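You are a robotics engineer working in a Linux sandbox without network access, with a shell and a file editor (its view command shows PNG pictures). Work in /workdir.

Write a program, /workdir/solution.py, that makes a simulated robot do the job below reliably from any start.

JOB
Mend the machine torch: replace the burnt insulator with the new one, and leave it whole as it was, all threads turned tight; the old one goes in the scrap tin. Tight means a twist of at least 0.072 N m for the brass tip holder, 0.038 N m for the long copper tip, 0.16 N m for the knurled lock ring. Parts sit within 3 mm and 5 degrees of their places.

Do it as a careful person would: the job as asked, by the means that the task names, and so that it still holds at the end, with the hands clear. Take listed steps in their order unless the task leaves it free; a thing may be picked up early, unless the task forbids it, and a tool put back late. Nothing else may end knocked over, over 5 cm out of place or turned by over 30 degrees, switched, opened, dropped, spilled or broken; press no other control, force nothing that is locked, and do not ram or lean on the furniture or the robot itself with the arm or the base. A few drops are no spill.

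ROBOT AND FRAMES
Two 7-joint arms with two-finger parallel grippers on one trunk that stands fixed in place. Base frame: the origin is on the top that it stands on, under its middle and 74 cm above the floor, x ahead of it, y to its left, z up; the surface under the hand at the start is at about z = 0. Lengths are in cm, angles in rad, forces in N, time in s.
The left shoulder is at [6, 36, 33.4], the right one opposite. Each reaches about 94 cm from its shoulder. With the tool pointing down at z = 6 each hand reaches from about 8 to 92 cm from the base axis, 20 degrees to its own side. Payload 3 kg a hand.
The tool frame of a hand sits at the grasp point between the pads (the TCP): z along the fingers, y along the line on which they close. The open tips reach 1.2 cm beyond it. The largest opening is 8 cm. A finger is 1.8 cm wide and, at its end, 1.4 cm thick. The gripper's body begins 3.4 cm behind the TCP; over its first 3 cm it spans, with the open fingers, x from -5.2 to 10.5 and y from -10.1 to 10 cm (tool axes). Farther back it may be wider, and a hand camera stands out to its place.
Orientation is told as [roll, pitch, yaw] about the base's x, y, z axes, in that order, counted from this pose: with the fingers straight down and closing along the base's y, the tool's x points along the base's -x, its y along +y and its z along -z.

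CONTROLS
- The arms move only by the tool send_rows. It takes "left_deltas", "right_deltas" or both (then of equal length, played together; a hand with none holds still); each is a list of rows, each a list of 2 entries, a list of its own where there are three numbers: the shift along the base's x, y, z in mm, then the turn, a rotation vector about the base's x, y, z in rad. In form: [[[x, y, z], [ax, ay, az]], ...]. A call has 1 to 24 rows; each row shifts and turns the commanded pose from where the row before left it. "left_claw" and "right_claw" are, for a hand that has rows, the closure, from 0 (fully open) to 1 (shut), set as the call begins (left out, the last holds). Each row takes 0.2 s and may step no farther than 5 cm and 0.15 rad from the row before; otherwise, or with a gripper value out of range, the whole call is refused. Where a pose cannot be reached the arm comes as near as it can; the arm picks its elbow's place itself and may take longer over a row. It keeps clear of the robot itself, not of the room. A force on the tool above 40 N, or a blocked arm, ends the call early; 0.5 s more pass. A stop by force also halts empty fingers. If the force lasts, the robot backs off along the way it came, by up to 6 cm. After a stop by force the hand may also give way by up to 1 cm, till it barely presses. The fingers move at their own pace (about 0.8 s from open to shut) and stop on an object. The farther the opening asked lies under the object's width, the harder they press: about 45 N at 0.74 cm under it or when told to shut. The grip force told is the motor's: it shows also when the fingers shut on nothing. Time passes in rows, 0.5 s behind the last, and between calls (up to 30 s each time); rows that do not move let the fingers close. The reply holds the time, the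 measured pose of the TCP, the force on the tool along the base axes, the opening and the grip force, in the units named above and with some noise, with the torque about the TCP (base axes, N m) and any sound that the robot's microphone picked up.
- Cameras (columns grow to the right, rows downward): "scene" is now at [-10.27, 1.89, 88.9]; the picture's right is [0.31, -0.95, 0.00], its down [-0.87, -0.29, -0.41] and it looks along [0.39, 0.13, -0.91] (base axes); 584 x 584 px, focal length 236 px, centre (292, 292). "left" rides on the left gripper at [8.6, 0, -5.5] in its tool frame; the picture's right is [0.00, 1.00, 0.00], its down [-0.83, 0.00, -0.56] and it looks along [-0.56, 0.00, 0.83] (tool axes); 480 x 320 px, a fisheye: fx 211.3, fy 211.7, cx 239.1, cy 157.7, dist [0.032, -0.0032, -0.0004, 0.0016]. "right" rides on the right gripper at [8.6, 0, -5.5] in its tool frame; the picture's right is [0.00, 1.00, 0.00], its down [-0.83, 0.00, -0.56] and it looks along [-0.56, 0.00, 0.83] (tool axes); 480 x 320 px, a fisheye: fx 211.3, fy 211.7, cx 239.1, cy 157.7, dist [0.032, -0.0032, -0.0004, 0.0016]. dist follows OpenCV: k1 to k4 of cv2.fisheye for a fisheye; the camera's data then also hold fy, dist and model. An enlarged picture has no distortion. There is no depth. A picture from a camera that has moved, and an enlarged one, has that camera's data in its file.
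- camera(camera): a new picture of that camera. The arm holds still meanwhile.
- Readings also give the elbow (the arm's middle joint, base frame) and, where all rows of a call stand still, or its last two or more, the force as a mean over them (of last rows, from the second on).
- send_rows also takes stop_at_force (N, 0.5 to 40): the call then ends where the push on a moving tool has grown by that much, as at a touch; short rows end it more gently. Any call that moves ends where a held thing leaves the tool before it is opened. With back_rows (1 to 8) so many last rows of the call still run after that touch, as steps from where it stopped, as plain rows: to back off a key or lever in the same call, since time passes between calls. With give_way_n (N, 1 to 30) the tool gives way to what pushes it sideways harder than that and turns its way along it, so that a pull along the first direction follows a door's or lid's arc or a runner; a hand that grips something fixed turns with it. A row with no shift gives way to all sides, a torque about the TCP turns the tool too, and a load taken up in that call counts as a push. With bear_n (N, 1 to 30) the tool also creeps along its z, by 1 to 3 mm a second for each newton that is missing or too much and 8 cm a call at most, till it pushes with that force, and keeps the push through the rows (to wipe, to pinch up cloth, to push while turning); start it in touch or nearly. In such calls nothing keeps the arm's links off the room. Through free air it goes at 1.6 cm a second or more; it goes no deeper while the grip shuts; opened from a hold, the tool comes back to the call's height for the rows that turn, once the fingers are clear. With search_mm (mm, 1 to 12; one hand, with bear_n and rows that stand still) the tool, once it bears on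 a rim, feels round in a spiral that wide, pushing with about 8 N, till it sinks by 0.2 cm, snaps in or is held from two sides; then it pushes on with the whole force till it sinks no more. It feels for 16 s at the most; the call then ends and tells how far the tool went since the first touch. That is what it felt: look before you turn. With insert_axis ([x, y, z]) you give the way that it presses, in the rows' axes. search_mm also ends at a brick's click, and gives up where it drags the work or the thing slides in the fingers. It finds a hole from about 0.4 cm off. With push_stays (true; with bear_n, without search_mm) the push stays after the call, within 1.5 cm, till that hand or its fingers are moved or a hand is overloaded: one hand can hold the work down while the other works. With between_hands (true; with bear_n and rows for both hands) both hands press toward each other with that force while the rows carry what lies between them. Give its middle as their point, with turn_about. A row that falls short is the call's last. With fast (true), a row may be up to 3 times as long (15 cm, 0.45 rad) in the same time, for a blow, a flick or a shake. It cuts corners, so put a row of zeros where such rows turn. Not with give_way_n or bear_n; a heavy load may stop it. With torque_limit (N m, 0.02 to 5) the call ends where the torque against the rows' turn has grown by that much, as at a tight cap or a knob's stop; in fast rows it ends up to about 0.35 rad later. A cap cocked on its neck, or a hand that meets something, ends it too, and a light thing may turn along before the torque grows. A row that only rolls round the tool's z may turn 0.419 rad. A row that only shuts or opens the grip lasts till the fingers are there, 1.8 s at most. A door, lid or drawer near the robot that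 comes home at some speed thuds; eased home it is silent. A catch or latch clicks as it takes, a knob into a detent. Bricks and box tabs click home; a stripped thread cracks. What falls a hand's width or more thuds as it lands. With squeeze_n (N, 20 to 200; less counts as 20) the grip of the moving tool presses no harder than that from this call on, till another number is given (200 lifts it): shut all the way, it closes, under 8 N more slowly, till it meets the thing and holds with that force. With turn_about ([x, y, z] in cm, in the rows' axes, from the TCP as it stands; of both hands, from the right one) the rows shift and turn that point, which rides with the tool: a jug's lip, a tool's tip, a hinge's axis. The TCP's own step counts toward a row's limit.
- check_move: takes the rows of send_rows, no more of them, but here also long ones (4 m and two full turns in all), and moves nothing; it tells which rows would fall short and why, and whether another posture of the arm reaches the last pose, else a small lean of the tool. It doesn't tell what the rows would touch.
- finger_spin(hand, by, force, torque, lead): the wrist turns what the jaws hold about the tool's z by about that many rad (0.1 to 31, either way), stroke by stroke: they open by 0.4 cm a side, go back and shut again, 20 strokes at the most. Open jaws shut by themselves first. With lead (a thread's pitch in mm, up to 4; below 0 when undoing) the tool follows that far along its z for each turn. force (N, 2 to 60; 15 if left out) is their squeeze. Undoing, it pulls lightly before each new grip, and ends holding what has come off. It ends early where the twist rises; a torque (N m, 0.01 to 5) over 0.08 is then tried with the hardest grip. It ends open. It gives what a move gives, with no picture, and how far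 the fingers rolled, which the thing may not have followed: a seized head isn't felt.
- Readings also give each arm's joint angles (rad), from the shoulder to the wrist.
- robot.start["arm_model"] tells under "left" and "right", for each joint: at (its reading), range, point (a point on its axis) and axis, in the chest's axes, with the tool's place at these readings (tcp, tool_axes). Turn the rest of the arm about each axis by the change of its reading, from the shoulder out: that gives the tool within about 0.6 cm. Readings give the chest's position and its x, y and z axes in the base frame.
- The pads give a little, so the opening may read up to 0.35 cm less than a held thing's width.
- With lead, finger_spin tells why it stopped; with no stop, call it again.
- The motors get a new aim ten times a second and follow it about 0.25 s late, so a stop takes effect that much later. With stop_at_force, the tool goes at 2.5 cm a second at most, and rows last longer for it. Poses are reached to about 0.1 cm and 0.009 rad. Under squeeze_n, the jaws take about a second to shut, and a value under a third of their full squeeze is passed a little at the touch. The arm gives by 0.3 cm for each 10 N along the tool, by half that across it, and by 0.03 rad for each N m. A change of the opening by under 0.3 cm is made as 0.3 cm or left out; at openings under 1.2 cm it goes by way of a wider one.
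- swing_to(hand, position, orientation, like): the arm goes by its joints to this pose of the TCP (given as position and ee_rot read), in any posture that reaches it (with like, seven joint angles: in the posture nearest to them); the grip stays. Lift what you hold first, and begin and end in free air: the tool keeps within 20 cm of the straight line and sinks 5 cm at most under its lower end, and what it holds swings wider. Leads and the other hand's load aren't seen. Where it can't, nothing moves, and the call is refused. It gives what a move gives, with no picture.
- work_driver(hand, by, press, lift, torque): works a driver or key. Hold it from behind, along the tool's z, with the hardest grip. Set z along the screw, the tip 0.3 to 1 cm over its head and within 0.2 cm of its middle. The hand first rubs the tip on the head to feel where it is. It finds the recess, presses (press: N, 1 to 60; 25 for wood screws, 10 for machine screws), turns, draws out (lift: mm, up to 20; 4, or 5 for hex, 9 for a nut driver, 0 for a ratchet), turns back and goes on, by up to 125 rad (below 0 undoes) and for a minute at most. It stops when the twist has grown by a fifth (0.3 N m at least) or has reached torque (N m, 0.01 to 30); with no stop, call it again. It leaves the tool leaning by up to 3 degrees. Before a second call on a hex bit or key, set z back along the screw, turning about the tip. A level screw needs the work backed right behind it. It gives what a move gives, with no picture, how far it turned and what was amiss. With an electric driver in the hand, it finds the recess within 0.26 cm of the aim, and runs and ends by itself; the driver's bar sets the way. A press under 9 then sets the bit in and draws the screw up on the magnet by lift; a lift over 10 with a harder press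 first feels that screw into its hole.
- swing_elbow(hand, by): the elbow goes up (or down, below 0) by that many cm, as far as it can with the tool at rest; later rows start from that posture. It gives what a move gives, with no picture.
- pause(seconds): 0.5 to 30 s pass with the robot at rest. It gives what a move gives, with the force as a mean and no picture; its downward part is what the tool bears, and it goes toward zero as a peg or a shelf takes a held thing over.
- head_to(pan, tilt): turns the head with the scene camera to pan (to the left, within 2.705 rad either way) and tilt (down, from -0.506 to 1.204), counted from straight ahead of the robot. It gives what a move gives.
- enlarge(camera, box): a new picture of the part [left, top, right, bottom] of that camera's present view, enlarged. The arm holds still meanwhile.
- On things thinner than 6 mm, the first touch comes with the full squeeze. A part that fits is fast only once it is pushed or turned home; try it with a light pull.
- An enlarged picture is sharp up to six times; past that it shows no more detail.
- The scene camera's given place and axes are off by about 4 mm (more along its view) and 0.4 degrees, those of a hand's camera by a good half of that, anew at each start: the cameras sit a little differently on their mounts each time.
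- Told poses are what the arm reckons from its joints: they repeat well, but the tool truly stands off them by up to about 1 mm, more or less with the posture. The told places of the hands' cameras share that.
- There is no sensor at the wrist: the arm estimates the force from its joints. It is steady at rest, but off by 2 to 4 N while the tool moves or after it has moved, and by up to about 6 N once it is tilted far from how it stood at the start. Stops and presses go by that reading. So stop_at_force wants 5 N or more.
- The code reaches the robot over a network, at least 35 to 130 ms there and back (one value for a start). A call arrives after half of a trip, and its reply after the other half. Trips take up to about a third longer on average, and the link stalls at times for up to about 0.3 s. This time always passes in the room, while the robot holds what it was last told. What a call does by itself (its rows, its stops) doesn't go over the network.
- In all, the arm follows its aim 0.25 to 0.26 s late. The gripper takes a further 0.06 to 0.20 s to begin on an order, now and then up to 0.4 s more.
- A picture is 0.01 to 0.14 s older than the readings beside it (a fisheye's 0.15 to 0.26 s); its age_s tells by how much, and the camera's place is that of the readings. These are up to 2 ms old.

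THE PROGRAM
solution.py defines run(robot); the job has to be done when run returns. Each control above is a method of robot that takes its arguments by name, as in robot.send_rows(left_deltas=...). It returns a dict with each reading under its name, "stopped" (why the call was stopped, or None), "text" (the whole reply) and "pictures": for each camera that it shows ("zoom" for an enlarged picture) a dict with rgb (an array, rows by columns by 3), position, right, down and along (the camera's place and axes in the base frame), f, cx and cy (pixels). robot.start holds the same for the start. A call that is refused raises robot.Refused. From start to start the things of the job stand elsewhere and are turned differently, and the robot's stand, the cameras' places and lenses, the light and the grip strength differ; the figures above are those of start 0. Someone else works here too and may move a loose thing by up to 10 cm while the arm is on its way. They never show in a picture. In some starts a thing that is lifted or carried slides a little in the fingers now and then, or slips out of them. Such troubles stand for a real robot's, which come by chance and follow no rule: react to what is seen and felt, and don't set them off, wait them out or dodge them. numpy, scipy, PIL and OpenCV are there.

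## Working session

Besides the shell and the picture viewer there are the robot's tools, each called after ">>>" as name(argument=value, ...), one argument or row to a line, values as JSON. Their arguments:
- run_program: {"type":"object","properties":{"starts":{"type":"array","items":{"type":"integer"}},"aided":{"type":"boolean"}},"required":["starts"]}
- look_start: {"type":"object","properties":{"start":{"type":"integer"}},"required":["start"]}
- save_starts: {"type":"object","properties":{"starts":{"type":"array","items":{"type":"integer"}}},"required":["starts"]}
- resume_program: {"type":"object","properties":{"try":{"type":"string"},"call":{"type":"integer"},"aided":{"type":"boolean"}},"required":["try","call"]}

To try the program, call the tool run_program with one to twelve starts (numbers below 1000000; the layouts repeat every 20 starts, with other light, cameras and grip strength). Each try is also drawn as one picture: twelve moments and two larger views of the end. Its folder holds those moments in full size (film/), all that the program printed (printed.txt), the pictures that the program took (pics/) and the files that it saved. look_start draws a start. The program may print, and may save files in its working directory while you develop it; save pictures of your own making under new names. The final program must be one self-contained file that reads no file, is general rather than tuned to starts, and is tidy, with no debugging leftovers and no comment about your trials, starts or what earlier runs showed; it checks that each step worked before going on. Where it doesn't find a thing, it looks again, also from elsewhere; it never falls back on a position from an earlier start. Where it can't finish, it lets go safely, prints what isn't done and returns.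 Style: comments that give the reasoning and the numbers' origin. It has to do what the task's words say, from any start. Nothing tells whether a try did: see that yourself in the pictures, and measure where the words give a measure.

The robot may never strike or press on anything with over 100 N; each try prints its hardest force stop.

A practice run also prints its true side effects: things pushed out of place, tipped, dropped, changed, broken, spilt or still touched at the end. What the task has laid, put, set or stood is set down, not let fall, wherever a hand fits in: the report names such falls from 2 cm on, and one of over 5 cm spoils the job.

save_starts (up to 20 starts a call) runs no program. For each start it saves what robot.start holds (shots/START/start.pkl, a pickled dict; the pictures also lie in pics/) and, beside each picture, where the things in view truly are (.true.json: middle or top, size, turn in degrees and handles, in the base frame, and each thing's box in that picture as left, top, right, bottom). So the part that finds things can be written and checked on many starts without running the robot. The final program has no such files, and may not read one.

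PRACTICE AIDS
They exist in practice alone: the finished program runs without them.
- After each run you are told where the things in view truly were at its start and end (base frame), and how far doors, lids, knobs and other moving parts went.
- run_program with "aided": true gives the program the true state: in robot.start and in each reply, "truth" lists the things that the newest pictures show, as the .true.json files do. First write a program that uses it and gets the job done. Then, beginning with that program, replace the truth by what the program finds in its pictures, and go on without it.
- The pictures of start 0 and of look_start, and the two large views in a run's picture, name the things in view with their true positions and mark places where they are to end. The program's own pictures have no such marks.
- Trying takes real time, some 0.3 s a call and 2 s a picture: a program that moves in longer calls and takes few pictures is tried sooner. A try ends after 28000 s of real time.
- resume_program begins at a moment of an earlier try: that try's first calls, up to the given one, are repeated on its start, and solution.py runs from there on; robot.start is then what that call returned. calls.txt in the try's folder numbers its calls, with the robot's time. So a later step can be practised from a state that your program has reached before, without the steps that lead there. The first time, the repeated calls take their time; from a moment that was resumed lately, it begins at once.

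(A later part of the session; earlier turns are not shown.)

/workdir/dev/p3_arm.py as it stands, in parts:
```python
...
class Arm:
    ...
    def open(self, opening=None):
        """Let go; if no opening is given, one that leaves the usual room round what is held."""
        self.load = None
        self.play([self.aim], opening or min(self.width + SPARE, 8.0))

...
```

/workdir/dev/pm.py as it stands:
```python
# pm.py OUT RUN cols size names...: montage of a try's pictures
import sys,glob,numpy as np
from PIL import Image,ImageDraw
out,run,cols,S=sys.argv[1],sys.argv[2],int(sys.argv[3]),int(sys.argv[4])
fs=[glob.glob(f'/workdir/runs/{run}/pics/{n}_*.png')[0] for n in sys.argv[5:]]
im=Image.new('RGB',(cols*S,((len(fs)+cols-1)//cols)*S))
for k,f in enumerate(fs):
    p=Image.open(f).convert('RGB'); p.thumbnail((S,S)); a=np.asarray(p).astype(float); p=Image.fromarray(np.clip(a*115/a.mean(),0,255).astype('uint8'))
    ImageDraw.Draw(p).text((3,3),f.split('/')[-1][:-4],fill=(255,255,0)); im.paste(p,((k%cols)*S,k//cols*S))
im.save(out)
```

```bash
cd /workdir && python dev/pm.py /tmp/a1.png 048_start100 7 180 277 294 299 306 322 329 348; python dev/pm.py /tmp/a2.png 049_start104 7 180 311 317 332 335 345 348 370; python dev/pm.py /tmp/a3.png 049_start107 7 180 268 276 290 293 302 320 328; python - <<'E'
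from PIL import Image
im=Image.new('RGB',(1260,540))
for k in range(3): im.paste(Image.open(f'/tmp/a{k+1}.png'),(0,180*k))
im.save('/tmp/a.png')
E
```

```text
(no output)
```

View /tmp/a.png

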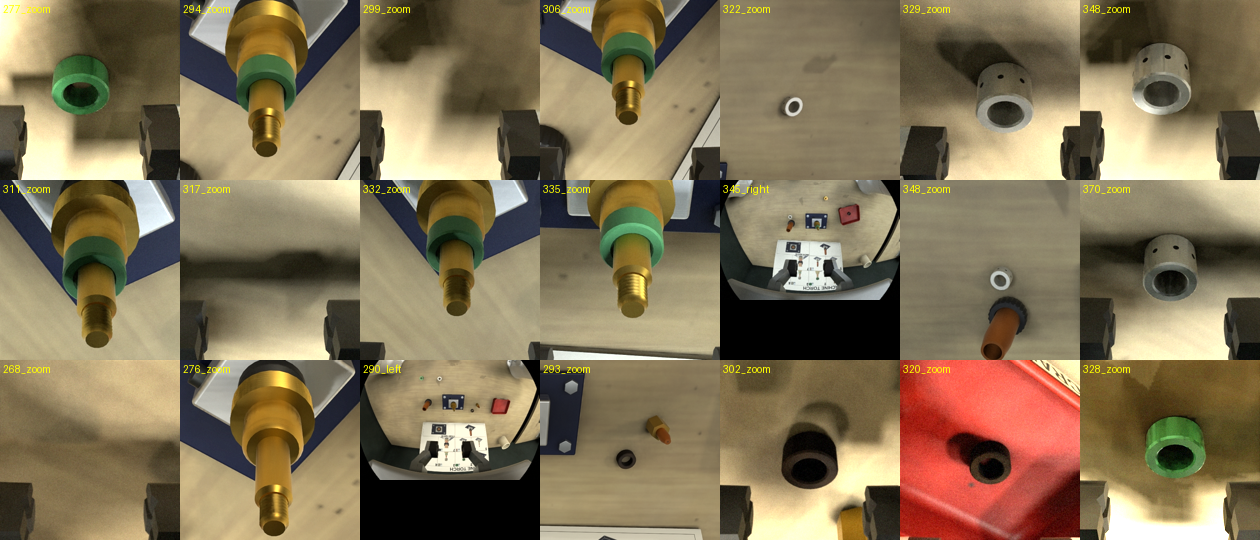

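```bash
cd /workdir; cat > solution.py <<'E'
def run(robot):
    s = robot.start
    print(s["stopped"], s["left_position"], s["left_width"],
          [l[:200] for l in s["text"].split("\n") if not l.startswith(("left_", "right_", "chest", "head", "time"))][:4])
E
```

```text
(no output)
```

>>> resume_program(
  try="049_start105",
  call=239,
  aided=true,
)

```text
start 105: the program ran to its end; ended at 489 s after 0 calls; force stops 0; side effects: none; picture: runs/053_start105/film.png
truly, at the start (base frame, cm): new insulator middle [31.3, -17.6, 0.5], turned 144.0 degrees; long copper nozzle middle [27.0, -7.0, 9.8], turned -90.0 degrees; long copper tip middle [27.0, -7.0, 12.5], turned -90.0 degrees; knurled lock ring middle [27.0, -7.0, 5.4], turned -90.0 degrees; scrap tin top [18.3, 18.1, 0.4], turned -86.0 degrees; torch leaflet middle [53.9, -4.5, 13.3], turned -77.0 degrees; mug middle [61.0, 41.0, 4.8], turned 50.0 degrees
truly, at the end (base frame, cm): new insulator middle [31.3, -17.6, 0.5], turned 144.0 degrees; gas diffuser middle [39.1, 21.0, 0.8], turned -118.0 degrees; long copper nozzle middle [33.0, 5.9, 4.4], turned -165.0 degrees; brass tip holder middle [38.1, -15.1, 1.1], turned -140.0 degrees; long copper tip middle [38.1, -15.1, 3.0], turned -140.0 degrees; knurled lock ring middle [32.9, 6.0, 0.9], turned -162.0 degrees; scrap tin top [18.3, 18.1, 0.4], turned -86.0 degrees; scrap tin middle [18.3, 18.1, 1.5], turned -86.0 degrees; torch leaflet middle [53.9, -4.5, 13.3], turned -77.0 degrees
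stopped in row 23 (left hand): the held thing left the tool; the commanded pose is now the measured one [16.01, 0.96, 15.0] 0.0 ["left joints allow a turn about the tool's z of: [1.047, -5.236]", 'heard: thud', 'stopped in row 23 (left hand): the held thing left the tool; the commanded pose is now the measured one']
```

```bash
cd /workdir && cp dev/final_v11.py solution.py && md5sum solution.py runs/050_start125/solution.py && tail -14 solution.py
```

```text
e1de19f6afd4a6d9bc2c809863591c88  solution.py
e1de19f6afd4a6d9bc2c809863591c88  runs/050_start125/solution.py
                setback = why
        return setback


def run(robot):
    job = Job(robot)
    steps = job.steps()
    for k, (_, step, subject) in enumerate(steps):
        setback = job.insist(step, subject)
        if setback:
            job.insist(lambda _: job.withdraw(), None)
            print(f"Stopped, as {setback}. Not done: {', '.join(name for name, *_ in steps[k:])}.")
            return
    print("The torch is mended and tight, and the burnt insulator is in the tin.")
```

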